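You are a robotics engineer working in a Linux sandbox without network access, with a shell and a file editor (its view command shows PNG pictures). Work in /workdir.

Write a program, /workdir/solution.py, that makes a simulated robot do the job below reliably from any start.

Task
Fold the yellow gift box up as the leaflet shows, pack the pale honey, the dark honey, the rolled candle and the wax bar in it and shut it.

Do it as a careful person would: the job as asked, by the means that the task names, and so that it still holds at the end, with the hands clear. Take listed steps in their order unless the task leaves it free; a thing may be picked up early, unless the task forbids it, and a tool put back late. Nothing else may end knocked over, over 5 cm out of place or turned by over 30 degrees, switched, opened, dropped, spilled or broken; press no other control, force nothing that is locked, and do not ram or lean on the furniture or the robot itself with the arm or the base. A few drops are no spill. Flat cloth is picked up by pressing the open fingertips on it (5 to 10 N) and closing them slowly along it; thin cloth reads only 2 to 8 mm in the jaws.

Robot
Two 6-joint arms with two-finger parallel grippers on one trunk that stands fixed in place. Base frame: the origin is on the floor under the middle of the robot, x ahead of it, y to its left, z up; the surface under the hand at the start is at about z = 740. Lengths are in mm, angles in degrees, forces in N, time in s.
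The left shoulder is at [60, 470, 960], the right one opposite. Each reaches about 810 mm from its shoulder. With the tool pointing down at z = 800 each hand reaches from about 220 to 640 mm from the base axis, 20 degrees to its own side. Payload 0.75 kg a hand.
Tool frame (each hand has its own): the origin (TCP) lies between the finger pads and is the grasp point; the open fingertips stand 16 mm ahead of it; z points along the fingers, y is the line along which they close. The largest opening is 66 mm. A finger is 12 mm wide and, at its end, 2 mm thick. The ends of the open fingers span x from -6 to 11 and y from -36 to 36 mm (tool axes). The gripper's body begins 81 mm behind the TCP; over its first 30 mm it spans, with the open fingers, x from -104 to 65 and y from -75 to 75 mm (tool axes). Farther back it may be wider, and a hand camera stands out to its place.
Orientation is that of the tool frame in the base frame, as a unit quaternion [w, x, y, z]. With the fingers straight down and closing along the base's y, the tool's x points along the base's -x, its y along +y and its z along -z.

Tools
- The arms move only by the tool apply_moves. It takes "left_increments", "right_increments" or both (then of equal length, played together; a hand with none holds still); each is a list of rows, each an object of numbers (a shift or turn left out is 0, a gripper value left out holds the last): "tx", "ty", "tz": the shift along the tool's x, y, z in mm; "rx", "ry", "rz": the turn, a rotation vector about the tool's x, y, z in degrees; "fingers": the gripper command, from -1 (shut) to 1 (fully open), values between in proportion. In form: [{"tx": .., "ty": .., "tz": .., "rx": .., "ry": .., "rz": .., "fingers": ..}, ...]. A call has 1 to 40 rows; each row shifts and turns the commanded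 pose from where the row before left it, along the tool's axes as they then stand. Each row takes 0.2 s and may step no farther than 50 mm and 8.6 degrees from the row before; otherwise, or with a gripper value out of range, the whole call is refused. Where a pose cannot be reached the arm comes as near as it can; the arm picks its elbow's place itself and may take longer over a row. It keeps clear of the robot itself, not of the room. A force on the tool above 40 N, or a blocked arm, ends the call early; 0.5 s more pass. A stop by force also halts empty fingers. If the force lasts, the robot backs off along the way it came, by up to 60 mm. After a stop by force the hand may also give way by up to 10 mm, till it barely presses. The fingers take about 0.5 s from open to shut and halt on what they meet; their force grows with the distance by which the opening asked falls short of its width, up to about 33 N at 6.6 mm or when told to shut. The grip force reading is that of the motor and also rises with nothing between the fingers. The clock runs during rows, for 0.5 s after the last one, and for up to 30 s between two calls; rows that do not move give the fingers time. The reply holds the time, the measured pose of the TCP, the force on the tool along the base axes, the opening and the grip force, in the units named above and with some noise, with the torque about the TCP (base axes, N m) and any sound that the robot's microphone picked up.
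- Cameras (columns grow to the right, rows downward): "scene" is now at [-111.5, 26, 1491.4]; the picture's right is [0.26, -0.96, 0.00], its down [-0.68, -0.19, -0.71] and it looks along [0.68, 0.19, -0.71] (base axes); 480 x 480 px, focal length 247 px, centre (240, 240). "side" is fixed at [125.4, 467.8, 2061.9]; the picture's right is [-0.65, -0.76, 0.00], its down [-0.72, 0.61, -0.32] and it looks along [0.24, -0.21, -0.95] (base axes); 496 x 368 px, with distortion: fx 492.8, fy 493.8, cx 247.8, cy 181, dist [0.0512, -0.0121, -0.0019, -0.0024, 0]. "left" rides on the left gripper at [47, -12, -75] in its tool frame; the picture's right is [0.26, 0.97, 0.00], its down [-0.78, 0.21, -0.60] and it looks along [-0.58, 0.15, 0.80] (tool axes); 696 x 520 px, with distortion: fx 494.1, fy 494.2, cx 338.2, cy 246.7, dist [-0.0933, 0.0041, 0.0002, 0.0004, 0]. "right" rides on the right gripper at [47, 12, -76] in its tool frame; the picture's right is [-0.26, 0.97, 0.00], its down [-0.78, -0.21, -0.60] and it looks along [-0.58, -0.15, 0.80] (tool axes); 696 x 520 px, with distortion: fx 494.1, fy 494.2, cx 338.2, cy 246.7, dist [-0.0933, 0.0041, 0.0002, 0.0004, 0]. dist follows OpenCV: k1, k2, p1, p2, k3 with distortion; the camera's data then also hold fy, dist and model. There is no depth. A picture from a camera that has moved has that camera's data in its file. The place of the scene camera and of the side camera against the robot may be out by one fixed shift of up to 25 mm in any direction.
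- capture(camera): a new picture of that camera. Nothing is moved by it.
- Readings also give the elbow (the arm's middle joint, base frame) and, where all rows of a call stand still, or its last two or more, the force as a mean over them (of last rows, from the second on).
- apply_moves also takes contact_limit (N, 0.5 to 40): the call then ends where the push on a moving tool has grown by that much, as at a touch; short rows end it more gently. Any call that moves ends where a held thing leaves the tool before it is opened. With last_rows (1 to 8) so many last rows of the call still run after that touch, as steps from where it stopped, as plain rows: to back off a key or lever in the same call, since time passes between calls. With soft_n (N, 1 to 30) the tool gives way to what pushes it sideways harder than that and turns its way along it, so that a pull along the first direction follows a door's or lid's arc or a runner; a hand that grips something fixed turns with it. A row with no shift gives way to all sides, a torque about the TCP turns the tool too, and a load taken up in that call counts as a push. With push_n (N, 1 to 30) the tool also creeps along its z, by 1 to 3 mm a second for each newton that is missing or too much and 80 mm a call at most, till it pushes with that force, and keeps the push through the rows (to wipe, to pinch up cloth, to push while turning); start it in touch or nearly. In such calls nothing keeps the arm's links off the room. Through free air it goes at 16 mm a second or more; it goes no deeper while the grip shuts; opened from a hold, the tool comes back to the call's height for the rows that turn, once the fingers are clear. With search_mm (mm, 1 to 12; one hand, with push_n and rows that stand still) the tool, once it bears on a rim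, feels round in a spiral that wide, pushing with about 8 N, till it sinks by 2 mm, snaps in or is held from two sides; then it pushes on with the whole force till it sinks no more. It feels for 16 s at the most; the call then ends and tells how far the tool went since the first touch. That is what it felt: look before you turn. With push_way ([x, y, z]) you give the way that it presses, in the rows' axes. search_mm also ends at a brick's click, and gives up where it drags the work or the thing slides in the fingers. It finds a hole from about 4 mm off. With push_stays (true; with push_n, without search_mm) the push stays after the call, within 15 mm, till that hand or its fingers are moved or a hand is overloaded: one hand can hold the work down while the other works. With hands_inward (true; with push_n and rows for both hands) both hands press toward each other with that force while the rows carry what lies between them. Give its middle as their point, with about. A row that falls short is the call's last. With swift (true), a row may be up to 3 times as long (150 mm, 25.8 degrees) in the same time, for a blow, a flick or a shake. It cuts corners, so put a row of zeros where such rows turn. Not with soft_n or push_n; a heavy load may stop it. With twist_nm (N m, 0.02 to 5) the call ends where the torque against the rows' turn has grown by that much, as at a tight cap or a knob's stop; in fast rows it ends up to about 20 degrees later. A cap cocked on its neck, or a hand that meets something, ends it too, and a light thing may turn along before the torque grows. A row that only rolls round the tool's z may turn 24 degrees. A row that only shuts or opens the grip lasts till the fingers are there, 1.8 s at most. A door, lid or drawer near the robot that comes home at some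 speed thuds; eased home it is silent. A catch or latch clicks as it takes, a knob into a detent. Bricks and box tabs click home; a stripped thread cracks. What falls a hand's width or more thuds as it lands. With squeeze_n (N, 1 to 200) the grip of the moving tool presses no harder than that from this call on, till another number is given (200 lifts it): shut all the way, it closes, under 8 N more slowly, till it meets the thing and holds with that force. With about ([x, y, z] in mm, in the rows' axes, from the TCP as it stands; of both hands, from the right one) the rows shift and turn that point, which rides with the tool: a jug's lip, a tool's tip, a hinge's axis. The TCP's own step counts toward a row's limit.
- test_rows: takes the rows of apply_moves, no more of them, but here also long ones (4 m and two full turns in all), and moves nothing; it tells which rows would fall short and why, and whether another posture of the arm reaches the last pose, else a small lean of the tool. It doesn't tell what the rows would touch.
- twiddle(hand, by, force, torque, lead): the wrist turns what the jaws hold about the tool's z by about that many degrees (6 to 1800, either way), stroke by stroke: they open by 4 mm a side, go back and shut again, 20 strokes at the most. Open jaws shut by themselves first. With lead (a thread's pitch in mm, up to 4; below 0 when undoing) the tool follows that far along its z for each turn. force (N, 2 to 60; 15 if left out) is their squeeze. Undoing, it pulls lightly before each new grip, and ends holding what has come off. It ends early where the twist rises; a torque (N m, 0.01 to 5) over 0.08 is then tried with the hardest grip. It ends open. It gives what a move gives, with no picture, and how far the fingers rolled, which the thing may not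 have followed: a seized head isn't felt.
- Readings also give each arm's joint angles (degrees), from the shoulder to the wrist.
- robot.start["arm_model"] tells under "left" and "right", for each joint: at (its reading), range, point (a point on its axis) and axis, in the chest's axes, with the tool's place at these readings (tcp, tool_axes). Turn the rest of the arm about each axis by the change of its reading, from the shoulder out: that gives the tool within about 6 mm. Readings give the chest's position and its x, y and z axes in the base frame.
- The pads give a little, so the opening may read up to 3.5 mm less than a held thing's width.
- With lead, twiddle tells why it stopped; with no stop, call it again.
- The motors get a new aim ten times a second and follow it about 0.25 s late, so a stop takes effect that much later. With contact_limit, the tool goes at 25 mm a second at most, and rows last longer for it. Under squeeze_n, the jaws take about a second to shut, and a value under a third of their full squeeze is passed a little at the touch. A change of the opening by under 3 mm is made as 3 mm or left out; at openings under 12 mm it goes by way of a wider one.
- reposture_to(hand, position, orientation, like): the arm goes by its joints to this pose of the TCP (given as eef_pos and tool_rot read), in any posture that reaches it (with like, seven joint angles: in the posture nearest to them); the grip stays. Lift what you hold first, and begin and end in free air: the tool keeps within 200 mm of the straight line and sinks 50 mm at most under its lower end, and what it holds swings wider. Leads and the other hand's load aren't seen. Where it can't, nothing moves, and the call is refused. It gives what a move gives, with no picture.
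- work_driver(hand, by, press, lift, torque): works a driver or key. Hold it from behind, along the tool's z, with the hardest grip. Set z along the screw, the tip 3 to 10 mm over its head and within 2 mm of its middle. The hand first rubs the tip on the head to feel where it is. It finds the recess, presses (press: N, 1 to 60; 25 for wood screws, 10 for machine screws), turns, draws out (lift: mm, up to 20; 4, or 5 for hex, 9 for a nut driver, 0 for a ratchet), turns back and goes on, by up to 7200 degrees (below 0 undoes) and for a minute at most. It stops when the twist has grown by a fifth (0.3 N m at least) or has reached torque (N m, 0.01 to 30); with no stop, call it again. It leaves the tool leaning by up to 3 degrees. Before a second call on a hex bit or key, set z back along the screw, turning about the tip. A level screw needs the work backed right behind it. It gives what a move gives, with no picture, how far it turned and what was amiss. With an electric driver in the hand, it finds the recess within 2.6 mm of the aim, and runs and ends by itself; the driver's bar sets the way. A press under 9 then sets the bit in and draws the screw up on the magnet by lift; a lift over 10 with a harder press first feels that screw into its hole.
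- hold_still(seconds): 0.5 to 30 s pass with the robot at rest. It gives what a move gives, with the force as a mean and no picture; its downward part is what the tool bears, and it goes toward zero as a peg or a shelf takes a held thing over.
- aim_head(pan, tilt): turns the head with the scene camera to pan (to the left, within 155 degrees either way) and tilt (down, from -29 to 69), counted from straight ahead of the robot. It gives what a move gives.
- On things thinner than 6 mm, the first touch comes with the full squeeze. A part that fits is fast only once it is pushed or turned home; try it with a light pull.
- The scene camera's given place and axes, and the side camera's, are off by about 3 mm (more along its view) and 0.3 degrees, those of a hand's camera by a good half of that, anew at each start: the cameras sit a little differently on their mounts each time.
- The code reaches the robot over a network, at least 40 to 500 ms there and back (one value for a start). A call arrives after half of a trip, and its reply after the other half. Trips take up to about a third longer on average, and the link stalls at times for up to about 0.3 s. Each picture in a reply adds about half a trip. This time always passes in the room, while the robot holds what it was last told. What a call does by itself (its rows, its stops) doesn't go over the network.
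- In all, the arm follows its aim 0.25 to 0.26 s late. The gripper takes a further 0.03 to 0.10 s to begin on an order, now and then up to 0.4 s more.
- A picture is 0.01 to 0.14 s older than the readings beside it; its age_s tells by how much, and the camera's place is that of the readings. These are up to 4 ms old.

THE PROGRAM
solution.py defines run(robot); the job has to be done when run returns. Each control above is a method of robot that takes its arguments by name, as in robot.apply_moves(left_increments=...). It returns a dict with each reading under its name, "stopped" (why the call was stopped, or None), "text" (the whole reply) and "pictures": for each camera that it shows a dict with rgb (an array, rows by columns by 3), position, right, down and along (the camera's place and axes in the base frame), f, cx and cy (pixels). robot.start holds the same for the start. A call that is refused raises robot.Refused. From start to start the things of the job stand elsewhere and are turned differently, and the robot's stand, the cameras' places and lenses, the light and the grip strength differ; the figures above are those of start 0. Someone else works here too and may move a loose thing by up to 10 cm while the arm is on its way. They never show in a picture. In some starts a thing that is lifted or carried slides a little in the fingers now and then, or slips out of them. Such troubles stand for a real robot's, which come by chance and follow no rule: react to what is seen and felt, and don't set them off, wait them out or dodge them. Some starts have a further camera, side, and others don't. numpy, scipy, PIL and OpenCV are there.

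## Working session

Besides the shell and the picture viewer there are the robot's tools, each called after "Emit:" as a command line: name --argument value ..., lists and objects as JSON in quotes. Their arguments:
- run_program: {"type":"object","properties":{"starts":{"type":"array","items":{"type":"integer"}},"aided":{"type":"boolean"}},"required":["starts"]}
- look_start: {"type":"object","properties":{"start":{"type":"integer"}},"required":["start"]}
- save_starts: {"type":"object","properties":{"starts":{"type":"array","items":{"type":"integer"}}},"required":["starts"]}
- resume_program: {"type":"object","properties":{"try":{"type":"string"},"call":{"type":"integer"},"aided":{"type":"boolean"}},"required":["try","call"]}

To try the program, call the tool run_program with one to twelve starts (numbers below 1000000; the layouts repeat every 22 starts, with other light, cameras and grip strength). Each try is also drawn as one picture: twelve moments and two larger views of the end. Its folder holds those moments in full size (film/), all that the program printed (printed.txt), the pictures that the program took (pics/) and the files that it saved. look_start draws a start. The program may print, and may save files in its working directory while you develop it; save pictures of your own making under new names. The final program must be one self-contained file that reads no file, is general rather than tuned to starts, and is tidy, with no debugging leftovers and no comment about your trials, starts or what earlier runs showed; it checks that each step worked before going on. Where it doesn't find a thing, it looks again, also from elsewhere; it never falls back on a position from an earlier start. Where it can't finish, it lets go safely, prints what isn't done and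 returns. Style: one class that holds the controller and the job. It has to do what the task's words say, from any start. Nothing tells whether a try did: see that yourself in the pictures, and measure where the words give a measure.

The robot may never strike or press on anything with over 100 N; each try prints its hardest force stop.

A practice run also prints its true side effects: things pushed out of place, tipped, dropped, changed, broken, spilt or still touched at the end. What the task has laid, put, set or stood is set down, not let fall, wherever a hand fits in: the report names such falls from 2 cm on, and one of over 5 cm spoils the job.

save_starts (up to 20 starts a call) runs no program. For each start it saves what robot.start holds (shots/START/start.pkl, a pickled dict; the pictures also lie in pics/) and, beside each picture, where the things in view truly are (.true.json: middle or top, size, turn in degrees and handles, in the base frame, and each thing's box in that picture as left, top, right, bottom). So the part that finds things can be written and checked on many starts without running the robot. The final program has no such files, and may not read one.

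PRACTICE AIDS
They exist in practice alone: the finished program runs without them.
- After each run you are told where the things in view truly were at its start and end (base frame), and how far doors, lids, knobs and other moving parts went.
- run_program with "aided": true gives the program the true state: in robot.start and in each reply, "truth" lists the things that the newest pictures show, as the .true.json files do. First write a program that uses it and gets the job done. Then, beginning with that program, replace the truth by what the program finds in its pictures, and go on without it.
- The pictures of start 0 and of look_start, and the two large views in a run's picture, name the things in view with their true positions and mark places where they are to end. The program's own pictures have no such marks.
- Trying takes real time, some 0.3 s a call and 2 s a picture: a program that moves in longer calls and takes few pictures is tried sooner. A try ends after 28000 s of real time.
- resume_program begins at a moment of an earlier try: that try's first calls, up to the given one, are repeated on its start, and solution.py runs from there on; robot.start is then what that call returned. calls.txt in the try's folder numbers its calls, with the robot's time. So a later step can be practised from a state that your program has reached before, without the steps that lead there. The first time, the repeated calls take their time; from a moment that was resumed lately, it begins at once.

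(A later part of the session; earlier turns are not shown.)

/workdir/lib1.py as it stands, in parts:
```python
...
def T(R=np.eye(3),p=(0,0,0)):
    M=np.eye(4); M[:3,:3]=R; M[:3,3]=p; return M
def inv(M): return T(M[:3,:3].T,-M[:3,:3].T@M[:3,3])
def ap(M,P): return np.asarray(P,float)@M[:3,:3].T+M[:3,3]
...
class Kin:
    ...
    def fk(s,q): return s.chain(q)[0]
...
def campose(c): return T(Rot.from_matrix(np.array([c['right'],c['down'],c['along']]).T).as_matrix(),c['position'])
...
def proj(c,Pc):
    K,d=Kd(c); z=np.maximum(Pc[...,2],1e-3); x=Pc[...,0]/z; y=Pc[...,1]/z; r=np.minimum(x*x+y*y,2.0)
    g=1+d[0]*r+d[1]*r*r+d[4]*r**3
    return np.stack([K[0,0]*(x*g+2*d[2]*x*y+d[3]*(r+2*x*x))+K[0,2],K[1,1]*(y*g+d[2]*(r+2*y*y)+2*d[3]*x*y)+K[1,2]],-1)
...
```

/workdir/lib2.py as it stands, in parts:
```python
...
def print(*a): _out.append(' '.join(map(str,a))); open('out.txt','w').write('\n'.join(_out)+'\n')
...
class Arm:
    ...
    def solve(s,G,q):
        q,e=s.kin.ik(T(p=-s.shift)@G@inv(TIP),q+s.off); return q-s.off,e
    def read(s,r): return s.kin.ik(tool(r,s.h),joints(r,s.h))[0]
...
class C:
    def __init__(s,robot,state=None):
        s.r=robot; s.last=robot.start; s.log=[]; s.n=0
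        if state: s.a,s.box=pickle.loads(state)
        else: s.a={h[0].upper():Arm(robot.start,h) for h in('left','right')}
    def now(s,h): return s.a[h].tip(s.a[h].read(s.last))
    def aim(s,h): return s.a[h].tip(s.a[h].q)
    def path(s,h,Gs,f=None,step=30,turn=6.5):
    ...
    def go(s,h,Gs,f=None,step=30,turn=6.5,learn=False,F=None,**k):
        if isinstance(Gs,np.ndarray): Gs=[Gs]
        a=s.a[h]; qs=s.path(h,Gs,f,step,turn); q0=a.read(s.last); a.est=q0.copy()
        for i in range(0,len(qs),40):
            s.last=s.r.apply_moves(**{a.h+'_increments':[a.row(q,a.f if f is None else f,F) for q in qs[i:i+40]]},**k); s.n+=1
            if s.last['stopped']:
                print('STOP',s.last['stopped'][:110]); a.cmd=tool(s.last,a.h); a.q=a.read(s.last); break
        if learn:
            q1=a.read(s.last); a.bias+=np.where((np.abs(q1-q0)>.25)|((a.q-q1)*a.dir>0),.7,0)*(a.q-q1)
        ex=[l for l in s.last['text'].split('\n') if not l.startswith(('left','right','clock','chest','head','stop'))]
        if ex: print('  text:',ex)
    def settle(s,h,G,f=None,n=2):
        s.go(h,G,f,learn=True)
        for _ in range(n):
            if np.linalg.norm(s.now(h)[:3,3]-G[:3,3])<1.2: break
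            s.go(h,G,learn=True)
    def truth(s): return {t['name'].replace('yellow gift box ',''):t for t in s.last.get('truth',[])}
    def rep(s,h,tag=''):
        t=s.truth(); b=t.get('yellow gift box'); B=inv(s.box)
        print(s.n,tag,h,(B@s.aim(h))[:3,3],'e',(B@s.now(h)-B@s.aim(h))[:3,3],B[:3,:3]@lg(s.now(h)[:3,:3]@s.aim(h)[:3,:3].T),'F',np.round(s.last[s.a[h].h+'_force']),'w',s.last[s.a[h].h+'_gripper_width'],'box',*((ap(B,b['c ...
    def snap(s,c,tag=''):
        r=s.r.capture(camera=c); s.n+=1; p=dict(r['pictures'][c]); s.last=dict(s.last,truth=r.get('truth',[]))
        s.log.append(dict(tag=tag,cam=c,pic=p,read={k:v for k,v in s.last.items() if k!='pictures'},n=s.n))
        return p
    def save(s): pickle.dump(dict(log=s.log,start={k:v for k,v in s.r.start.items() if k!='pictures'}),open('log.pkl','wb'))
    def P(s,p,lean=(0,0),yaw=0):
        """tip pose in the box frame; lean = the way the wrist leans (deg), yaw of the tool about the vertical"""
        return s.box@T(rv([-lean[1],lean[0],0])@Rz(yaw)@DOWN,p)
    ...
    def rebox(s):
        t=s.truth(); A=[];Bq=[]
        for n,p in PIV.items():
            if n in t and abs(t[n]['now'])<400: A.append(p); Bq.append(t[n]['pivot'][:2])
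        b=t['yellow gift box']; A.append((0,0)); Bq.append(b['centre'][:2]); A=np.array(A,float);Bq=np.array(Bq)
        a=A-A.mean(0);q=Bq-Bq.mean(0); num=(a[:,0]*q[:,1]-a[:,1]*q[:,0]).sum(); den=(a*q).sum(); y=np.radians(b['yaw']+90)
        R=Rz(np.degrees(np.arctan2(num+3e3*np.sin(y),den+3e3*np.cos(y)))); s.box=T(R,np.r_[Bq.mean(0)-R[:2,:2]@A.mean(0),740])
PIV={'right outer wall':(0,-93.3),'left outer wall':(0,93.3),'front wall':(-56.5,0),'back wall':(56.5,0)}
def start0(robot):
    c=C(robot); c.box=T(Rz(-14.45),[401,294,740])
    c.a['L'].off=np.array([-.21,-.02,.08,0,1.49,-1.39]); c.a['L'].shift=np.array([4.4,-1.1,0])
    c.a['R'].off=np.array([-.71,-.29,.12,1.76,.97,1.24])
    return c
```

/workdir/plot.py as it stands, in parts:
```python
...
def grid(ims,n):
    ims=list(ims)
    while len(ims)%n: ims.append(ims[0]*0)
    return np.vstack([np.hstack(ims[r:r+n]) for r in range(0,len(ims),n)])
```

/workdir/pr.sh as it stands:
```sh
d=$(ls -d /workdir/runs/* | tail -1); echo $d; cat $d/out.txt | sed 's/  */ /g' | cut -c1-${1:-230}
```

```bash
cd /workdir && ./pr.sh 300 | sed 's/L \[[^]]*\]//;s/\] \[[^]]*\]/]/'
```

```text
/workdir/runs/020_start0
9 sq  e [-1.1 0.8 -0.2] F [-10. 5. 20.] w 64.3 box [-1. -0. 2.] -104 0 {'fw': 2.8}
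16 55  e [-2.6 1. -0.8] F [-10. 6. 23.] w 60.1 box [ 0. -0. 1.] -104 0 {'fw': 57.5}
STOP stopped in row 9 (left hand): the force on the tool passed its limit at 40 N (the readings are from after the 
18 open  e [-1.1 0.9 -0.1] F [ 1. -1. 12.] w 64.4 box [2. 0. 2.] -105 0 {'fw': 26.0}
24 45  e [ 1.5 0.6 -2.9] F [-5. 1. 18.] w 48.4 box [1. 0. 1.] -105 0 {'fw': 77.8}
STOP stopped in row 12 (left hand): the held thing left the tool; the commanded pose is now the measured one
27 open  e [3.1 1.3 0. ] F [ 8. -3. 7.] w 66.1 box [-2. 1. 1.] -105 0 {'fw': 38.8}
28 w55 g0.0  e [-2. 1.2 -0. ] F [-10. 5. 23.] w 54.2 box [-5. 1. 2.] -105 0 {'fw': 38.7}
29 w45 g0.1  e [-4.3 1.4 -0. ] F [-13. 6. 26.] w 44.3 box [-5. 1. 1.] -105 0 {'fw': 46.4}
30 w35 g0.1  e [-4.9 1.7 -0.1] F [-14. 5. 27.] w 34.2 box [-3. 1. 1.] -105 0 {'fw': 54.8}
31 w25 g0.1  e [-4.6 1.5 -0.2] F [-13. 5. 32.] w 23.8 box [-3. 1. 1.] -105 0 {'fw': 65.6}
32 w15 g0.0  e [-4.7 1.6 -0.2] F [-14. 6. 26.] w 15.3 box [-4. 2. 1.] -104 0 {'fw': 73.4}
33 w5 g0.1  e [-4.8 1.4 -0.4] F [-15. 8. 27.] w 4.0 box [-4. 2. 1.] -104 0 {'fw': 83.9}
34 rel  e [ 3.1 0.7 -0.9] F [ 6. -3. -4.] w 66.1 box [5. 1. 2.] -104 0 {'fw': 42.4}
42 90 0  e [-1.2 0.9 -3. ] F [ 3. -3. 1.] w 2.0 box [-2. 1. 13.] -104 8 {'fw': 80.7, 'bw': 5.0}
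46 rel  e [-1.3 1.9 -3. ] F [-0. 0. -5.] w 66.1 box [15. 1. 2.] -103 0 {'fw': 45.0}
47 rel  e [-1.2 1.8 -3.9] F [ 1. 1. -5.] w 66.1 box [15. 1. 2.] -103 0 {'fw': 45.0}
57 90 10  e [ 0.4 1.4 -0.9] F [ 5. -3. 1.] w 2.0 box [-1. 1. 14.] -103 9 {'fw': 80.2, 'bw': 5.4}
61 rel  e [-0.8 1.1 -2.1] F [ 4. -2. -3.] w 66.1 box [ 7. -1. 2.] -102 0 {'fw': 47.6}
62 rel  e [ 0.1 0.5 -5.9] F [-0. -0. -5.] w 66.1 box [ 8. -2. 2.] -102 0 {'fw': 45.9}
70 100 0  e [-1.8 1. -4.1] F [-8. 4. 3.] w 2.0 box [ 1. 1. 12.] -102 8 {'fw': 91.5, 'bw': 5.4}
74 rel  e [-1.4 1.4 -5. ] F [ 3. -4. -5.] w 66.1 box [3. 1. 2.] -101 0 {'fw': 51.6}
75 rel  e [-1.8 1.2 -5.7] F [-1. 1. -6.] w 66.1 box [ 2. -1. 2.] -100 0 {'fw': 48.9}
83 110 0  e [-2.8 0.7 -4. ] F [-8. 3. 2.] w 2.0 box [ 4. 0. 11.] -100 7 {'fw': 102.3, 'bw': 5.0}
87 rel  e [-1.7 0.9 -4.2] F [ 6. -5. -4.] w 66.1 box [5. 0. 2.] -100 0 {'fw': 53.7}
88 rel  e [-1.9 1.8 -5.9] F [-0. 0. -5.] w 66.1 box [5. 0. 2.] -100 0 {'fw': 53.7}
96 120 0  e [-2.6 0.2 -3.3] F [-10. 4. 4.] w 2.3 box [ 9. -1. 10.] -99 8 {'fw': 107.0, 'bw': 7.4}
100 rel  e [-2.7 2. -4.6] F [ 6. -3. -5.] w 66.1 box [9. 0. 2.] -99 0 {'fw': 57.8}
101 rel  e [-2.5 1. -3.8] F [-0. 0. -5.] w 66.1 box [9. 0. 2.] -99 0 {'fw': 57.8}
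109 130 0  e [-3.1 0.2 -5.7] F [-12. 4. 4.] w 2.0 box [ 6. -0. 5.] -98 2 {'fw': 127.0, 'bw': 2.3}
113 rel  e [-1.2 1.6 -4.2] F [ 4. -2. -4.] w 66.1 box [3. 1. 2.] -98 0 {'fw': 66.3}
114 rel  e [-1.5 1.2 -4.4] F [ 0. 0. -5.] w 66.1 box [3. 1. 2.] -98 0 {'fw': 66.3}
122 140 0  e [-2.3 -0.5 -2.2] F [-11. 5. 8.] w 2.0 box [ 2. -2. 1.] -98 0 {'fw': 137.9, 'rfe': -2.3, 'lfe': -2.3}
126 rel  e [-1.5 -0.2 -3.1] F [-1. 1. -5.] w 65.9 box [-2. -0. 2.] -98 0 {'fw': 73.8, 'rfe': -1.2, 'lfe': -1.2}
127 rel  e [-2. 0.2 -5.3] F [-0. -1. -5.] w 65.9 box [-2. -0. 2.] -98 0 {'fw': 73.8, 'rfe': -1.2, 'lfe': -1.2}
137 140 10  e [-1.6 -1.3 -2.4] F [11. -6. -3.] w 2.0 box [ 3. -3. 1.] -98 0 {'fw': 138.8, 'rfe': -5.8, 'lfe': -5.8}
141 rel  e [-2.6 0.5 -4.3] F [ 5. -3. -4.] w 65.9 box [-3. -1. 2.] -97 0 {'fw': 82.6, 'rfe': -1.2, 'lfe': -1.2}
142 rel  e [-0.4 -0.8 -5.2] F [-1. 0. -6.] w 65.9 box [-3. -1. 2.] -97 0 {'fw': 82.6, 'rfe': -1.2, 'lfe': -1.2}
```

```bash
cd /workdir && python3 - <<'E'
s=open('lib2.py').read()
s=s.replace("    def truth(s):","""    def jump(s,h,G,like=None):
        a=s.a[h]; q,e=a.solve(G,a.q if like is None else np.array(like,float)); M=a.kin.fk(q)
        s.last=s.r.reposture_to(hand=a.h,position=M[:3,3].tolist(),orientation=np.roll(Rot.from_matrix(M[:3,:3]).as_quat(),1).tolist(),like=np.insert(q,2,0).tolist()); s.n+=1
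        a.cmd=M; a.q=q; a.bias[:]=0; print('jump',q,a.read(s.last)-q,s.last['stopped'])
    def truth(s):""")
open('lib2.py','w').write(s)
E
cat lib1.py lib2.py > solution.py && cat >> solution.py <<'E'
def run(robot):
    s0=pickle.load(open('/workdir/shots/0/start.pkl','rb')) if 0 else None
    print([k for k in robot.start], list(robot.start['pictures']))
    import os; print(os.getcwd(),os.listdir('.'),os.path.exists('/workdir/shots'))
E
true
```

```text
(no output)
```

Emit:
resume_program --try "020_start0" --call 142 --aided true

```text
start 0: the program ran to its end; ended at 280 s after 0 calls; force stops 1, the hardest at 40 N; side effects: none; picture: runs/021_start0/film.png
truly, at the start (base frame, mm): yellow gift box middle [401.0, 294.0, 741.0], turned -104.0 degrees; pale honey middle [479.0, -148.0, 767.0], turned 146.0 degrees; yellow gift box inside top [405.0, 293.0, 743.0], turned -104.0 degrees; dark honey middle [413.0, -103.0, 767.0], turned 146.0 degrees; rolled candle middle [536.0, -65.0, 765.0], turned 146.0 degrees; wax bar middle [469.0, -20.0, 758.0], turned -124.0 degrees; yellow gift box right outer wall middle [370.0, 173.0, 741.0], turned to -0.0 degrees (shut 90.0, open 0.0); yellow gift box right front ear middle [288.0, 204.0, 741.0], turned to -0.0 degrees (shut 90.0, open 0.0); honey gift fittings board middle [474.0, -84.0, 744.0], turned 146.0 degrees; yellow gift box right wall top middle [361.0, 139.0, 741.0], turned to 0.0 degrees (shut 90.0, open 0.0); yellow gift box front wall middle [316.0, 316.0, 741.0], turned to 0.0 degrees (shut 90.0, open 0.0); yellow gift box right back ear middle [456.0, 161.0, 741.0], turned to 0.0 degrees (shut 90.0, open 0.0); yellow gift box right inner wall middle [353.0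, 106.0, 741.0], turned to 0.0 degrees (shut 90.0, open 0.0); yellow gift box back wall middle [486.0, 272.0, 741.0], turned to -0.0 degrees (shut 90.0, open 0.0); yellow gift box left front ear middle [345.0, 427.0, 741.0], turned to -0.0 degrees (shut 90.0, open 0.0); yellow gift box left outer wall middle [432.0, 415.0, 741.0], turned to -0.0 degrees (shut 90.0, open 0.0)
truly, at the end (base frame, mm): yellow gift box middle [442.0, 285.0, 742.0], turned -97.0 degrees; pale honey middle [479.0, -148.0, 767.0], turned 146.0 degrees; yellow gift box inside top [446.0, 284.0, 743.0], turned -97.0 degrees; dark honey middle [413.0, -103.0, 767.0], turned 146.0 degrees; rolled candle middle [536.0, -65.0, 765.0], turned 146.0 degrees; wax bar middle [469.0, -20.0, 758.0], turned -124.0 degrees; yellow gift box front wall middle [382.0, 293.0, 772.0], turned to 82.6 degrees (shut 90.0, open 0.0); yellow gift box right front ear middle [367.0, 179.0, 771.0], turned to -1.2 degrees (shut 90.0, open 0.0); yellow gift box right outer wall middle [426.0, 161.0, 742.0], turned to 0.2 degrees (shut 90.0, open 0.0); yellow gift box right wall top middle [422.0, 126.0, 742.0], turned to 0.0 degrees (shut 90.0, open 0.0); yellow gift box left front ear middle [397.0, 407.0, 771.0], turned to -1.2 degrees (shut 90.0, open 0.0); yellow gift box back wall middle [530.0, 273.0, 742.0], turned to -0.0 degrees (shut 90.0, open 0.0); yellow gift box right back ear middle [513.0, 160.0, 742.0], turned to 0.4 degrees (shut 90.0, open 0.0); yellow gift box right inner wall middle [417.0, 92.0, 742.0], turned to -0.0 degrees (shut 90.0, open 0.0); yellow gift box left outer wall middle [458.0, 409.0, 742.0], turned to 0.0 degrees (shut 90.0, open 0.0); yellow gift box left wall top middle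 [463.0, 443.0, 742.0], turned to 0.0 degrees (shut 90.0, open 0.0)
truly, parts that move: yellow gift box right outer wall turns from 90 (shut) to 0 (open) degrees: -0 at the start, -0.5 to 0.5 on the way, 0.2 at the end; yellow gift box right front ear turns from 90 (shut) to 0 (open) degrees: -0 at the start, -5.8 to -0 on the way, -1.2 at the end; yellow gift box right wall top turns from 90 (shut) to 0 (open) degrees: 0 at the start, -0.1 to 0 on the way, 0 at the end; yellow gift box front wall turns from 90 (shut) to 0 (open) degrees: 0 at the start, 0 to 138.8 on the way, 82.6 at the end; yellow gift box right back ear turns from 90 (shut) to 0 (open) degrees: 0 at the start, 0 to 0.4 on the way, 0.4 at the end; yellow gift box right inner wall turns from 90 (shut) to 0 (open) degrees: 0 at the start, -0.1 to 0 on the way, -0 at the end; yellow gift box back wall turns from 90 (shut) to 0 (open) degrees: -0 at the start, -0.1 to 7.4 on the way, -0 at the end; yellow gift box left front ear turns from 90 (shut) to 0 (open) degrees: -0 at the start, -5.8 to -0 on the way, -1.2 at the end
```

```bash
cd /workdir && ./pr.sh 900; tail -3 runs/020_start0/calls.txt | cut -c1-300
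```

```text
/workdir/runs/021_start0
['stopped', 'text', 'clock', 'left_eef_pos', 'left_tool_rot', 'left_force', 'left_moment', 'left_gripper_width', 'left_grasp_force', 'left_joint angles', 'left_elbow', 'right_eef_pos', 'right_tool_rot', 'right_force', 'right_moment', 'right_gripper_width', 'right_grasp_force', 'right_joint angles', 'right_elbow', "left joints allow a turn about the tool's z of", 'chest position', 'chest axes', 'head pan, tilt', 'stops so far', 'truth', 'pictures', 'arm_model'] []
/workdir/runs/021_start0 ['.link', 'solution.py', 'printed.txt', 'out.txt'] True
140 277.2 s apply_moves
141 278.7 s apply_moves
142 280.1 s apply_moves
```

```bash
cd /workdir && python3 - <<'E'
s=open('lib2.py').read()
s=s.replace("def start0(robot):\n    c=C(robot);","""def resume(robot,run,n):
    c=C(robot,pickle.load(open(f'/workdir/runs/{run}/states.pkl','rb'))[n]); c.n=n; return c
def start0(robot):
    if not robot.start['pictures']: robot.start['pictures']=pickle.load(open('/workdir/shots/0/start.pkl','rb'))['pictures']
    c=C(robot);""")
s=s.replace("        ex=[l for","        s.keep()\n        ex=[l for")
s=s.replace("    def truth(s):","    def keep(s): s.states[s.n]=pickle.dumps((s.a,s.box)); pickle.dump(s.states,open('states.pkl','wb'))\n    def truth(s):")
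s=s.replace("s.log=[]; s.n=0","s.log=[]; s.n=0; s.states={}")
s=s.replace("n=s.n))\n        return p","n=s.n)); s.keep(); s.save()\n        return p")
open('lib2.py','w').write(s)
E
cat lib1.py lib2.py > solution.py && cat >> solution.py <<'E'
def run(robot):
    c=start0(robot); P=c.P; c.n=142; c.rebox(); c.rebox()
    fw=lambda:c.truth()['front wall']['now']
    c.jump('L',P([-60,-40,120],(0,0),90)); c.rep('L')
    c.go('L',P([-60,0,100],(15,0),0),learn=False); c.rep('L');  c.go('L',P([-60,0,80],(15,0),0),learn=False); c.rep('L')
    def E(a,d=0):
        t=np.radians(a); return P([-56.5-(62.8+d)*np.cos(t)-1.4*np.sin(t),0,1.4+(62.8+d)*np.sin(t)+1.4*abs(np.cos(t))],(10,0),0)
    for a,t in((138,0),(138,10),(150,0),(160,0),(170,0),(178,0),(178,10)):
        a0=fw(); c.settle('L',E(a0,8),n=1); c.go('L',E(a0,0),step=3)
        c.go('L',[E(b) for b in np.linspace(a0,a,16)],F=[0,0,-6])
        if t: c.go('L',[E(a)]*30,F=[0,0,-6]); c.go('L',[E(a)]*20,F=[0,0,-6])
        c.rep('L',f'{a} {t}')
        c.go('L',[E(b) for b in np.linspace(a,110,10)]+[E(110,25)]); c.rep('L','rel')
        c.go('L',[E(110,25)]*20); c.rep('L','rel'); c.rebox()
    c.snap('side')
E
true
```

```text
(no output)
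```

Emit:
resume_program --try "020_start0" --call 142 --aided true

```text
start 0: the program crashed; ended at 285 s after 2 calls; force stops 0; side effects: none; picture: runs/022_start0/film.png
truly, at the start (base frame, mm): yellow gift box middle [401.0, 294.0, 741.0], turned -104.0 degrees; pale honey middle [479.0, -148.0, 767.0], turned 146.0 degrees; yellow gift box inside top [405.0, 293.0, 743.0], turned -104.0 degrees; dark honey middle [413.0, -103.0, 767.0], turned 146.0 degrees; rolled candle middle [536.0, -65.0, 765.0], turned 146.0 degrees; wax bar middle [469.0, -20.0, 758.0], turned -124.0 degrees; yellow gift box right outer wall middle [370.0, 173.0, 741.0], turned to -0.0 degrees (shut 90.0, open 0.0); yellow gift box right front ear middle [288.0, 204.0, 741.0], turned to -0.0 degrees (shut 90.0, open 0.0); honey gift fittings board middle [474.0, -84.0, 744.0], turned 146.0 degrees; yellow gift box right wall top middle [361.0, 139.0, 741.0], turned to 0.0 degrees (shut 90.0, open 0.0); yellow gift box front wall middle [316.0, 316.0, 741.0], turned to 0.0 degrees (shut 90.0, open 0.0); yellow gift box right back ear middle [456.0, 161.0, 741.0], turned to 0.0 degrees (shut 90.0, open 0.0); yellow gift box right inner wall middle [353.0, 106.0, 741.0], turned to 0.0 degrees (shut 90.0, open 0.0); yellow gift box back wall middle [486.0, 272.0, 741.0], turned to -0.0 degrees (shut 90.0, open 0.0); yellow gift box left front ear middle [345.0, 427.0, 741.0], turned to -0.0 degrees (shut 90.0, open 0.0); yellow gift box left outer wall middle [432.0, 415.0, 741.0], turned to -0.0 degrees (shut 90.0, open 0.0)
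truly, at the end (base frame, mm): yellow gift box middle [442.0, 285.0, 742.0], turned -97.0 degrees; pale honey middle [479.0, -148.0, 767.0], turned 146.0 degrees; yellow gift box inside top [446.0, 284.0, 743.0], turned -97.0 degrees; dark honey middle [413.0, -103.0, 767.0], turned 146.0 degrees; rolled candle middle [536.0, -65.0, 765.0], turned 146.0 degrees; wax bar middle [469.0, -20.0, 758.0], turned -124.0 degrees; yellow gift box front wall middle [382.0, 293.0, 772.0], turned to 82.6 degrees (shut 90.0, open 0.0); yellow gift box left front ear middle [397.0, 407.0, 771.0], turned to -1.2 degrees (shut 90.0, open 0.0); yellow gift box right front ear middle [367.0, 179.0, 771.0], turned to -1.2 degrees (shut 90.0, open 0.0); yellow gift box left outer wall middle [458.0, 409.0, 742.0], turned to 0.0 degrees (shut 90.0, open 0.0); yellow gift box right outer wall middle [426.0, 161.0, 742.0], turned to 0.2 degrees (shut 90.0, open 0.0); yellow gift box back wall middle [530.0, 273.0, 742.0], turned to -0.0 degrees (shut 90.0, open 0.0); yellow gift box left wall top middle [463.0, 443.0, 742.0], turned to 0.0 degrees (shut 90.0, open 0.0); yellow gift box right wall top middle [422.0, 126.0, 742.0], turned to 0.0 degrees (shut 90.0, open 0.0); yellow gift box left back ear middle [543.0, 388.0, 742.0], turned to 0.1 degrees (shut 90.0, open 0.0); yellow gift box right back ear middle [513.0, 160.0, 742.0], turned to 0.4 degrees (shut 90.0, open 0.0)
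truly, parts that move: yellow gift box right outer wall turns from 90 (shut) to 0 (open) degrees: -0 at the start, -0 to 0.2 on the way, 0.2 at the end; yellow gift box right front ear turns from 90 (shut) to 0 (open) degrees: -0 at the start, -1.2 to -0 on the way, -1.2 at the end; yellow gift box right wall top turns from 90 (shut) to 0 (open) degrees: 0 at the start, 0 to 0 on the way, 0 at the end; yellow gift box front wall turns from 90 (shut) to 0 (open) degrees: 0 at the start, 0 to 82.6 on the way, 82.6 at the end; yellow gift box right back ear turns from 90 (shut) to 0 (open) degrees: 0 at the start, 0 to 0.4 on the way, 0.4 at the end; yellow gift box right inner wall turns from 90 (shut) to 0 (open) degrees: 0 at the start, 0 to 0 on the way, -0 at the end; yellow gift box back wall turns from 90 (shut) to 0 (open) degrees: -0 at the start, -0 to -0 on the way, -0 at the end; yellow gift box left front ear turns from 90 (shut) to 0 (open) degrees: -0 at the start, -1.2 to -0 on the way, -1.2 at the end
Traceback (most recent call last):
  File "solution.py", line 173, in run
    c.go('L',P([-60,0,100],(15,0),0),learn=False); c.rep('L');  c.go('L',P([-60,0,80],(15,0),0),learn=False); c.rep('L')
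    ~~~~^^^^^^^^^^^^^^^^^^^^^^^^^^^^^^^^^^^^^^^^^
  File "solution.py", line 126, in go
    s.keep()
    ~~~~~~^^
  File "solution.py", line 138, in keep
    def keep(s): s.states[s.n]=pickle.dumps((s.a,s.box)); pickle.dump(s.states,open('states.pkl','wb'))
                               ~~~~~~~~~~~~^^^^^^^^^^^^^
_pickle.PicklingError: Can't pickle <class '<run_path>.Arm'>: import of module '<run_path>' failed
```

```bash
cd /workdir && ./pr.sh 300 | sed 's/L \[[^]]*\]//'
```

```text
/workdir/runs/022_start0
jump [ 34.3 13.2 109.6 0. 55.6 118.1] [-0.1 2.2 0.8 -0.1 -0.5 -0.1] None
143  e [ -6.1 4.5 -17.6] [ 1.2 2.2 -0.1] F [ 0. 0. -4.] w 65.9 box [-0. 0. 2.] -97 0 {'fw': 82.6, 'rfe': -1.2, 'lfe': -1.2}
```

```bash
cd /workdir && python3 - <<'E'
s=open('lib2.py').read()
s=s.replace("pickle.dumps((s.a,s.box))","pickle.dumps(({h:{k:v for k,v in a.__dict__.items() if k!='kin'} for h,a in s.a.items()},s.box))")
s=s.replace("        if state: s.a,s.box=pickle.loads(state)\n","""        if state:
            d,s.box=pickle.loads(state); s.a={}
            for h in d: s.a[h]=a=Arm.__new__(Arm); a.__dict__=d[h]; a.kin=Kin(robot.start,a.h)
""")
open('lib2.py','w').write(s)
t=open('solution.py').read(); t=t[t.index('def run(robot)'):]
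t=t.replace("c.go('L',P([-60,0,100],(15,0),0),learn=False); c.rep('L');  c.go('L',P([-60,0,80],(15,0),0),learn=False)","c.go('L',P([-60,0,120],(15,0),0),learn=True); c.rep('L');  c.go('L',P([-60,0,100],(15,0),0),learn=True)")
open('solution.py','w').write(open('lib1.py').read()+s+t)
E
```

```text
(no output)
```

Emit:
resume_program --try "020_start0" --call 142 --aided true

```text
start 0: the program ran to its end; ended at 423 s after 50 calls; force stops 3, the hardest at 40 N; side effects: none; picture: runs/023_start0/film.png
truly, at the start (base frame, mm): yellow gift box middle [401.0, 294.0, 741.0], turned -104.0 degrees; pale honey middle [479.0, -148.0, 767.0], turned 146.0 degrees; yellow gift box inside top [405.0, 293.0, 743.0], turned -104.0 degrees; dark honey middle [413.0, -103.0, 767.0], turned 146.0 degrees; rolled candle middle [536.0, -65.0, 765.0], turned 146.0 degrees; wax bar middle [469.0, -20.0, 758.0], turned -124.0 degrees; yellow gift box right outer wall middle [370.0, 173.0, 741.0], turned to -0.0 degrees (shut 90.0, open 0.0); yellow gift box right front ear middle [288.0, 204.0, 741.0], turned to -0.0 degrees (shut 90.0, open 0.0); honey gift fittings board middle [474.0, -84.0, 744.0], turned 146.0 degrees; yellow gift box right wall top middle [361.0, 139.0, 741.0], turned to 0.0 degrees (shut 90.0, open 0.0); yellow gift box front wall middle [316.0, 316.0, 741.0], turned to 0.0 degrees (shut 90.0, open 0.0); yellow gift box right back ear middle [456.0, 161.0, 741.0], turned to 0.0 degrees (shut 90.0, open 0.0); yellow gift box right inner wall middle [353.0, 106.0, 741.0], turned to 0.0 degrees (shut 90.0, open 0.0); yellow gift box back wall middle [486.0, 272.0, 741.0], turned to -0.0 degrees (shut 90.0, open 0.0);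 yellow gift box left front ear middle [345.0, 427.0, 741.0], turned to -0.0 degrees (shut 90.0, open 0.0); yellow gift box left outer wall middle [432.0, 415.0, 741.0], turned to -0.0 degrees (shut 90.0, open 0.0)
truly, at the end (base frame, mm): yellow gift box middle [458.0, 280.0, 742.0], turned -90.0 degrees; pale honey middle [479.0, -148.0, 767.0], turned 146.0 degrees; yellow gift box inside top [462.0, 280.0, 743.0], turned -90.0 degrees; dark honey middle [413.0, -103.0, 767.0], turned 146.0 degrees; rolled candle middle [536.0, -65.0, 765.0], turned 146.0 degrees; wax bar middle [469.0, -20.0, 758.0], turned -124.0 degrees; yellow gift box front wall middle [405.0, 280.0, 772.0], turned to 97.3 degrees (shut 90.0, open 0.0); yellow gift box left front ear middle [389.0, 388.0, 774.0], turned to -44.0 degrees (shut 90.0, open 0.0); yellow gift box right front ear middle [388.0, 172.0, 774.0], turned to -43.9 degrees (shut 90.0, open 0.0); yellow gift box back wall middle [546.0, 280.0, 742.0], turned to -0.0 degrees (shut 90.0, open 0.0); yellow gift box left outer wall middle [459.0, 405.0, 742.0], turned to 0.1 degrees (shut 90.0, open 0.0); yellow gift box right outer wall middle [457.0, 155.0, 742.0], turned to 0.2 degrees (shut 90.0, open 0.0); yellow gift box left back ear middle [545.0, 395.0, 742.0], turned to 0.2 degrees (shut 90.0, open 0.0); yellow gift box right back ear middle [544.0, 165.0, 742.0], turned to 0.4 degrees (shut 90.0, open 0.0); yellow gift box left wall top middle [459.0, 440.0, 742.0], turned to 0.1 degrees (shut 90.0, open 0.0); yellow gift box right wall top middle [457.0, 120.0, 742.0], turned to 0.1 degrees (shut 90.0, open 0.0)
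truly, parts that move: yellow gift box right outer wall turns from 90 (shut) to 0 (open) degrees: -0 at the start, -0 to 0.3 on the way, 0.2 at the end; yellow gift box right front ear turns from 90 (shut) to 0 (open) degrees: -0 at the start, -77.7 to -0 on the way, -43.9 at the end; yellow gift box right wall top turns from 90 (shut) to 0 (open) degrees: 0 at the start, 0 to 0.1 on the way, 0.1 at the end; yellow gift box front wall turns from 90 (shut) to 0 (open) degrees: 0 at the start, 0 to 162.5 on the way, 97.3 at the end; yellow gift box right back ear turns from 90 (shut) to 0 (open) degrees: 0 at the start, 0 to 0.4 on the way, 0.4 at the end; yellow gift box right inner wall turns from 90 (shut) to 0 (open) degrees: 0 at the start, 0 to 0 on the way, -0 at the end; yellow gift box back wall turns from 90 (shut) to 0 (open) degrees: -0 at the start, -0 to -0 on the way, -0 at the end; yellow gift box left front ear turns from 90 (shut) to 0 (open) degrees: -0 at the start, -77.7 to -0 on the way, -44 at the end
```

```bash
cd /workdir && ./pr.sh 300 | sed 's/L \[[^]]*\]//'
```

```text
/workdir/runs/023_start0
jump [ 34.3 13.2 109.6 0. 55.6 118.1] [-0.1 2.2 0.8 -0.1 -0.4 -0.1] None
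143  e [ -6.1 4.6 -17.4] [ 1.2 2.2 -0.1] F [ 0. 0. -4.] w 65.9 box [-0. 0. 2.] -97 0 {'fw': 82.6, 'rfe': -1.2, 'lfe': -1.2}
144  e [-3. 0.8 -5.8] [0.4 0.9 0.2] F [-8. 3. 0.] w 65.9 box [-0. 0. 2.] -97 0 {'fw': 82.6, 'lfe': -1.2, 'rfe': -1.2}
145  e [-1.1 0.3 -1.7] [0.3 0.5 0.1] F [ 1. -1. 3.] w 65.9 box [-0. 0. 2.] -97 0 {'fw': 82.6, 'lfe': -1.2, 'rfe': -1.2}
149 138 0  e [-2. 1. -0.5] [ 0. -0.4 0.3] F [-8. 2. 10.] w 65.7 box [-2. -0. 1.] -97 0 {'fw': 138.6, 'lfe': -3.3, 'rfe': -3.3}
150 rel  e [-2.6 0.1 -1.4] [-0.1 -0.4 0.2] F [ 0. -0. -5.] w 65.9 box [-1. 0. 2.] -97 0 {'fw': 83.0, 'lfe': -1.2, 'rfe': -1.2}
151 rel  e [-1.6 0.4 0.5] [-0.1 -0.4 0.1] F [-5. 1. 1.] w 65.9 box [-1. 0. 2.] -97 0 {'fw': 82.7, 'lfe': -1.2, 'rfe': -1.2}
157 138 10  e [-0.8 0.9 0. ] [ 0.1 0.4 -0. ] F [-4. 2. 0.] w 65.9 box [-1. -0. 1.] -97 0 {'fw': 138.1, 'lfe': -5.5, 'rfe': -5.5}
158 rel  e [-0. -0.3 -3.4] [ 0.1 0.2 -0. ] F [-0. -0. -4.] w 65.9 box [ 0. -0. 2.] -97 0 {'fw': 82.9, 'lfe': -1.2, 'rfe': -1.2}
159 rel  e [ 0.6 -0.1 -2.2] [-0. 0.2 0.1] F [ 7. -4. -4.] w 65.9 box [ 0. -0. 2.] -97 0 {'fw': 82.7, 'lfe': -1.2, 'rfe': -1.2}
163 150 0  e [-0.8 -0.9 6.1] [-0.1 -0. 0.2] F [-13. 6. 21.] w 65.7 box [ 3. -1. 1.] -97 0 {'fw': 142.6, 'rfe': -8.3, 'lfe': -8.3}
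164 rel  e [ 0.8 -1.8 -1.8] [-0.2 0.1 0.2] F [-0. -2. -5.] w 65.9 box [ 3. -1. 2.] -97 0 {'fw': 84.3, 'rfe': -2.7, 'lfe': -2.7}
165 rel  e [-0.1 -0.9 -0.8] [-0.1 0.1 0.1] F [ 8. -4. -3.] w 65.9 box [ 3. -1. 2.] -97 0 {'fw': 84.1, 'rfe': -2.7, 'lfe': -2.7}
169 160 0  e [ 2.6 -1.7 12.5] [-0.8 -0.5 -1. ] F [-10. 4. 26.] w 65.5 box [ 7. -2. 1.] -95 0 {'fw': 145.8, 'lfe': -16.4, 'rfe': -16.4}
170 rel  e [ 1. -0.2 -3.6] [ 0.1 0.1 -0. ] F [-0. 1. -5.] w 65.9 box [2. 0. 2.] -94 0 {'fw': 86.1, 'lfe': -8.2, 'rfe': -8.2}
171 rel  e [ 1.7 0.2 -2.6] [ 0.1 0.1 -0. ] F [ 7. -4. -3.] w 65.9 box [2. 0. 2.] -94 0 {'fw': 85.7, 'lfe': -8.2, 'rfe': -8.2}
STOP stopped in row 16 (left hand): the force on the tool passed its limit at 40 N (the readings are from after the
175 170 0  e [0. 0. 0.] [0. 0. 0.] F [ 3. -1. 7.] w 65.9 box [ 6. -1. 1.] -94 0 {'fw': 147.4, 'rfe': -25.1, 'lfe': -25.1}
176 rel  e [ 4.8 -2.9 9.1] [-0.5 -1.2 0.1] F [-0. -2. -4.] w 65.9 box [12. -2. 2.] -95 0 {'fw': 86.7, 'rfe': -9.8, 'lfe': -9.8}
177 rel  e [ 4.4 -1.5 9. ] [-0.3 -1. 0.1] F [-4. 2. 1.] w 65.9 box [12. -2. 2.] -95 0 {'fw': 86.7, 'lfe': -9.8, 'rfe': -9.8}
STOP stopped in row 16 (left hand): the force on the tool passed its limit at 40 N (the readings are from after the
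181 178 0  e [0. 0. 0.] [0. 0. 0.] F [ 2. -2. 8.] w 65.9 box [13. -6. 1.] -92 0 {'fw': 148.4, 'lfe': -27.4, 'rfe': -27.4}
182 rel  e [-3.5 -0.5 -4.7] [-0. -0.1 -0.4] F [-1. 0. -5.] w 65.9 box [-0. 0. 2.] -93 0 {'fw': 88.2, 'lfe': -12.8, 'rfe': -12.8}
183 rel  e [-3.6 -0.3 -4.2] [ 0.1 0.1 -0.2] F [-1. 0. -4.] w 65.9 box [-0. 0. 2.] -93 0 {'fw': 88.1, 'lfe': -12.8, 'rfe': -12.8}
STOP stopped in row 16 (left hand): the force on the tool passed its limit at 40 N (the readings are from after the
189 178 10  e [ 8.8 -3.2 15.6] [-0.7 -1.5 0.6] F [ 2. 1. 20.] w 66.1 box [ 8. -4. 1.] -90 0 {'fw': 162.5, 'lfe': -77.7, 'rfe': -77.7}
190 rel  e [ 0.7 -0.5 -0. ] [0.7 0.4 0.3] F [ 0. 0. -4.] w 65.9 box [ 1. -1. 2.] -90 0 {'fw': 97.4, 'lfe': -44.0, 'rfe': -43.9}
191 rel  e [0.4 0. 1.2] [0.5 0.4 0.3] F [10. -4. -3.] w 65.9 box [ 1. -1. 2.] -90 0 {'fw': 97.3, 'lfe': -44.0, 'rfe': -43.9}
```

View /workdir/v/mosaic.png

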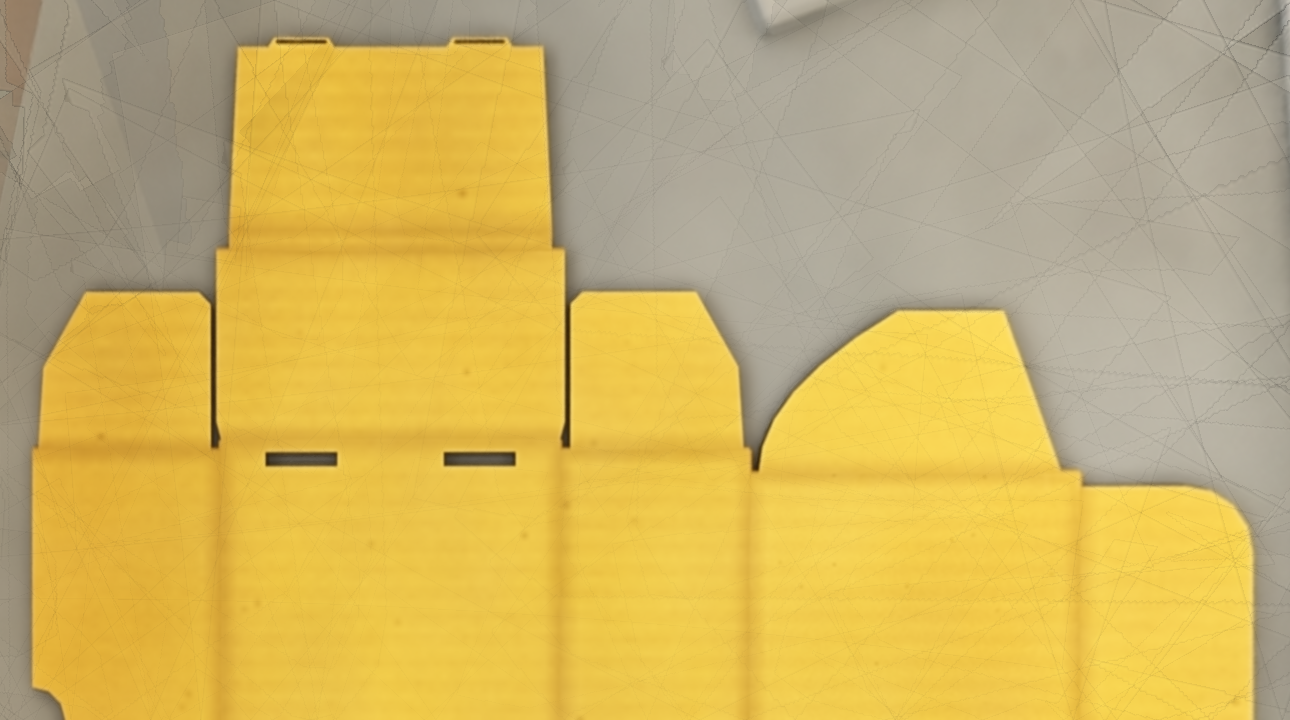

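```bash
cd /workdir && cat t1.py plot.py | head -60; python3 - <<'E'
import json,numpy as np,pickle,glob
for n in range(20):
    s=pickle.load(open(f'shots/{n}/start.pkl','rb')); T={}
    for f in glob.glob(f'shots/{n}/pics/*.true.json'):
        for t in json.load(open(f))['things']: T[t['name']]=t
    b=T.get('yellow gift box'); o=T.get('honey gift fittings board')
    c=np.array(b['centre'][:2])-[60,470]; az=np.degrees(np.arctan2(c[1],c[0]))
    print(n,b['centre'][:2],b['yaw']+90,'r',round(np.hypot(*c)),'az',round(az),'rel',round(b['yaw']+90-az),'board',o['centre'][:2],o['yaw'],'cams',list(s['pictures']),s['head pan, tilt'])
E
```

```text
from lib1 import *
D=pickle.load(open('runs/004_start0/log.pkl','rb')); L=D['log']
BOX=T(Rz(-14.3),[401,294,740])
def rect(pic,CB,x0,x1,y0,y1,s):
    X,Y=np.meshgrid(np.arange(x0,x1,1/s),np.arange(y1,y0,-1/s))
    P=ap(inv(CB),np.stack([X,Y,X*0+2.7],-1)); uv=proj(pic,P).astype(np.float32)
    return cv2.remap(pic['rgb'][...,::-1].copy(),uv[...,0],uv[...,1],cv2.INTER_CUBIC)
if __name__=='__main__':
    ims=[]
    for i in (1,2,6,8):
        p=L[i]['pic']; im=rect(p,inv(BOX)@campose(p),-150,310,-240,240,1.5)
        for x in(-56.5,56.5,119.5,229.2): cv2.line(im,(int((x+150)*1.5),0),(int((x+150)*1.5),720),(255,0,0),1)
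        for y in(-93.3,93.3,156.3,-156.3): cv2.line(im,(0,int((240-y)*1.5)),(700,int((240-y)*1.5)),(255,0,0),1)
        ims.append(im)
    cv2.imwrite('v/a.png',np.vstack([np.hstack(ims[:2]),np.hstack(ims[2:])]))
import numpy as np,cv2
def plot(series,W=400,H=250,title='',dots=False):
    im=np.full((H,W,3),255,np.uint8); cols=[(200,0,0),(0,0,220),(0,150,0),(150,0,150),(0,150,150),(0,0,0)]
    X=np.concatenate([s[0] for s in series]);Y=np.concatenate([s[1] for s in series]); x0,x1,y0,y1=np.nanmin(X),np.nanmax(X),np.nanmin(Y),np.nanmax(Y)
    f=lambda x,y:np.c_[40+(np.asarray(x)-x0)/(x1-x0+1e-9)*(W-50),H-20-(np.asarray(y)-y0)/(y1-y0+1e-9)*(H-40)].astype(np.int32)
    if y0<0<y1: cv2.polylines(im,[f([x0,x1],[0,0])],False,(190,190,190))
    for (x,y),c in zip(series,cols):
        if dots:
            for p in f(x,y): cv2.circle(im,tuple(map(int,p)),2,c,-1)
        else: cv2.polylines(im,[f(x,y)],False,c,1,16)
    for t,p in((f'{y1:.2f}',(0,25)),(f'{y0:.2f}',(0,H-20)),(f'{x0:.1f}',(40,H-4)),(f'{x1:.1f}',(W-45,H-4)),(title,(80,12))): cv2.putText(im,t,p,0,.4,(0,0,0))
    return im
def grid(ims,n):
    ims=list(ims)
    while len(ims)%n: ims.append(ims[0]*0)
    return np.vstack([np.hstack(ims[r:r+n]) for r in range(0,len(ims),n)])
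0 [401.0, 294.0] -14.0 r 384 az -27 rel 13 board [474.0, -84.0] 146.0 cams ['scene', 'right', 'left', 'side'] [15.2, 45.0]
1 [454.0, 288.0] 20.0 r 434 az -25 rel 45 board [551.0, -37.0] 132.0 cams ['scene', 'right', 'left', 'side'] [10.5, 57.1]Traceback (most recent call last):
  File "<stdin>", line 8, in <module>
TypeError: 'NoneType' object is not subscriptable
```

```bash
cd /workdir && cat > lay.py <<'E'
from lib1 import *
from plot import grid
import json,glob
def things(n):
    T={}
    for f in glob.glob(f'shots/{n}/pics/*.true.json'):
        for t in json.load(open(f))['things']: T[t['name']]=t
    return T
if __name__=='__main__':
    ims=[]; s_=.24
    for n in range(20):
        s=pickle.load(open(f'shots/{n}/start.pkl','rb')); t=things(n); b=t.get('yellow gift box inside'); o=t.get('honey gift fittings board')
        if b:
            c=np.array(b['top'][:2])-[60,470]; az=np.degrees(np.arctan2(c[1],c[0]))
            print(n,b['top'][:2],b['yaw']+90,'r',round(np.hypot(*c)),'az',round(az),'rel',round(b['yaw']+90-az),'board',o and o['centre'][:2],o and o['yaw'])
        p=s['pictures']['side']; Y,X=np.meshgrid(np.arange(900,-400,-1/s_),np.arange(1000,0,-1/s_))
        uv=proj(p,ap(inv(campose(p)),np.stack([X,Y,X*0+740],-1))).astype(np.float32)
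        im=cv2.remap(p['rgb'][...,::-1].copy(),uv[...,0],uv[...,1],cv2.INTER_CUBIC)
        for y in(470,-470):
            cc=(int((900-y)*s_),int(940*s_)); cv2.circle(im,cc,4,(0,0,255),-1); cv2.circle(im,cc,int(700*s_),(0,0,255),1)
        cv2.line(im,(0,int(815*s_)),(400,int(815*s_)),(255,0,0),1); cv2.putText(im,str(n),(3,18),0,.6,(255,0,255),2); ims.append(im)
    cv2.imwrite('v/a.png',grid(ims,5))
E
python3 lay.py
```

```text
0 [405.0, 293.0] -14.0 r 388 az -27 rel 13 board [474.0, -84.0] 146.0
1 [457.0, 289.0] 20.0 r 436 az -25 rel 45 board [551.0, -37.0] 132.0
2 [409.0, 413.0] -25.0 r 354 az -9 rel -16 board None None
3 [290.0, 341.0] -4.0 r 264 az -29 rel 25 board [372.0, -36.0] -141.0
4 [371.0, 289.0] 13.0 r 360 az -30 rel 43 board [405.0, -93.0] -16.0
5 [296.0, 276.0] 13.0 r 306 az -39 rel 52 board None None
6 [335.0, 348.0] 0.0 r 301 az -24 rel 24 board None None
7 [428.0, 283.0] -22.0 r 413 az -27 rel 5 board [443.0, -144.0] 44.0
8 [298.0, 207.0] -14.0 r 355 az -48 rel 34 board [324.0, -162.0] 141.0
9 [433.0, 186.0] 39.0 r 469 az -37 rel 76 board [439.0, -135.0] 167.0
10 [418.0, 264.0] 7.0 r 413 az -30 rel 37 board [350.0, -168.0] 167.0
11 [357.0, 103.0] -23.0 r 472 az -51 rel 28 board [316.0, -238.0] 21.0
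12 [381.0, 286.0] -29.0 r 370 az -30 rel 1 board None None
13 [354.0, 410.0] 0.0 r 300 az -12 rel 12 board None None
14 [307.0, 408.0] 17.0 r 255 az -14 rel 31 board [374.0, 50.0] 152.0
15 [255.0, 295.0] -4.0 r 262 az -42 rel 38 board None None
16 [367.0, 253.0] 41.0 r 376 az -35 rel 76 board [508.0, -70.0] -94.0
17 [384.0, 300.0] 6.0 r 366 az -28 rel 34 board None None
18 [406.0, 238.0] 21.0 r 417 az -34 rel 55 board None None
19 [269.0, 339.0] 17.0 r 247 az -32 rel 49 board None None
```

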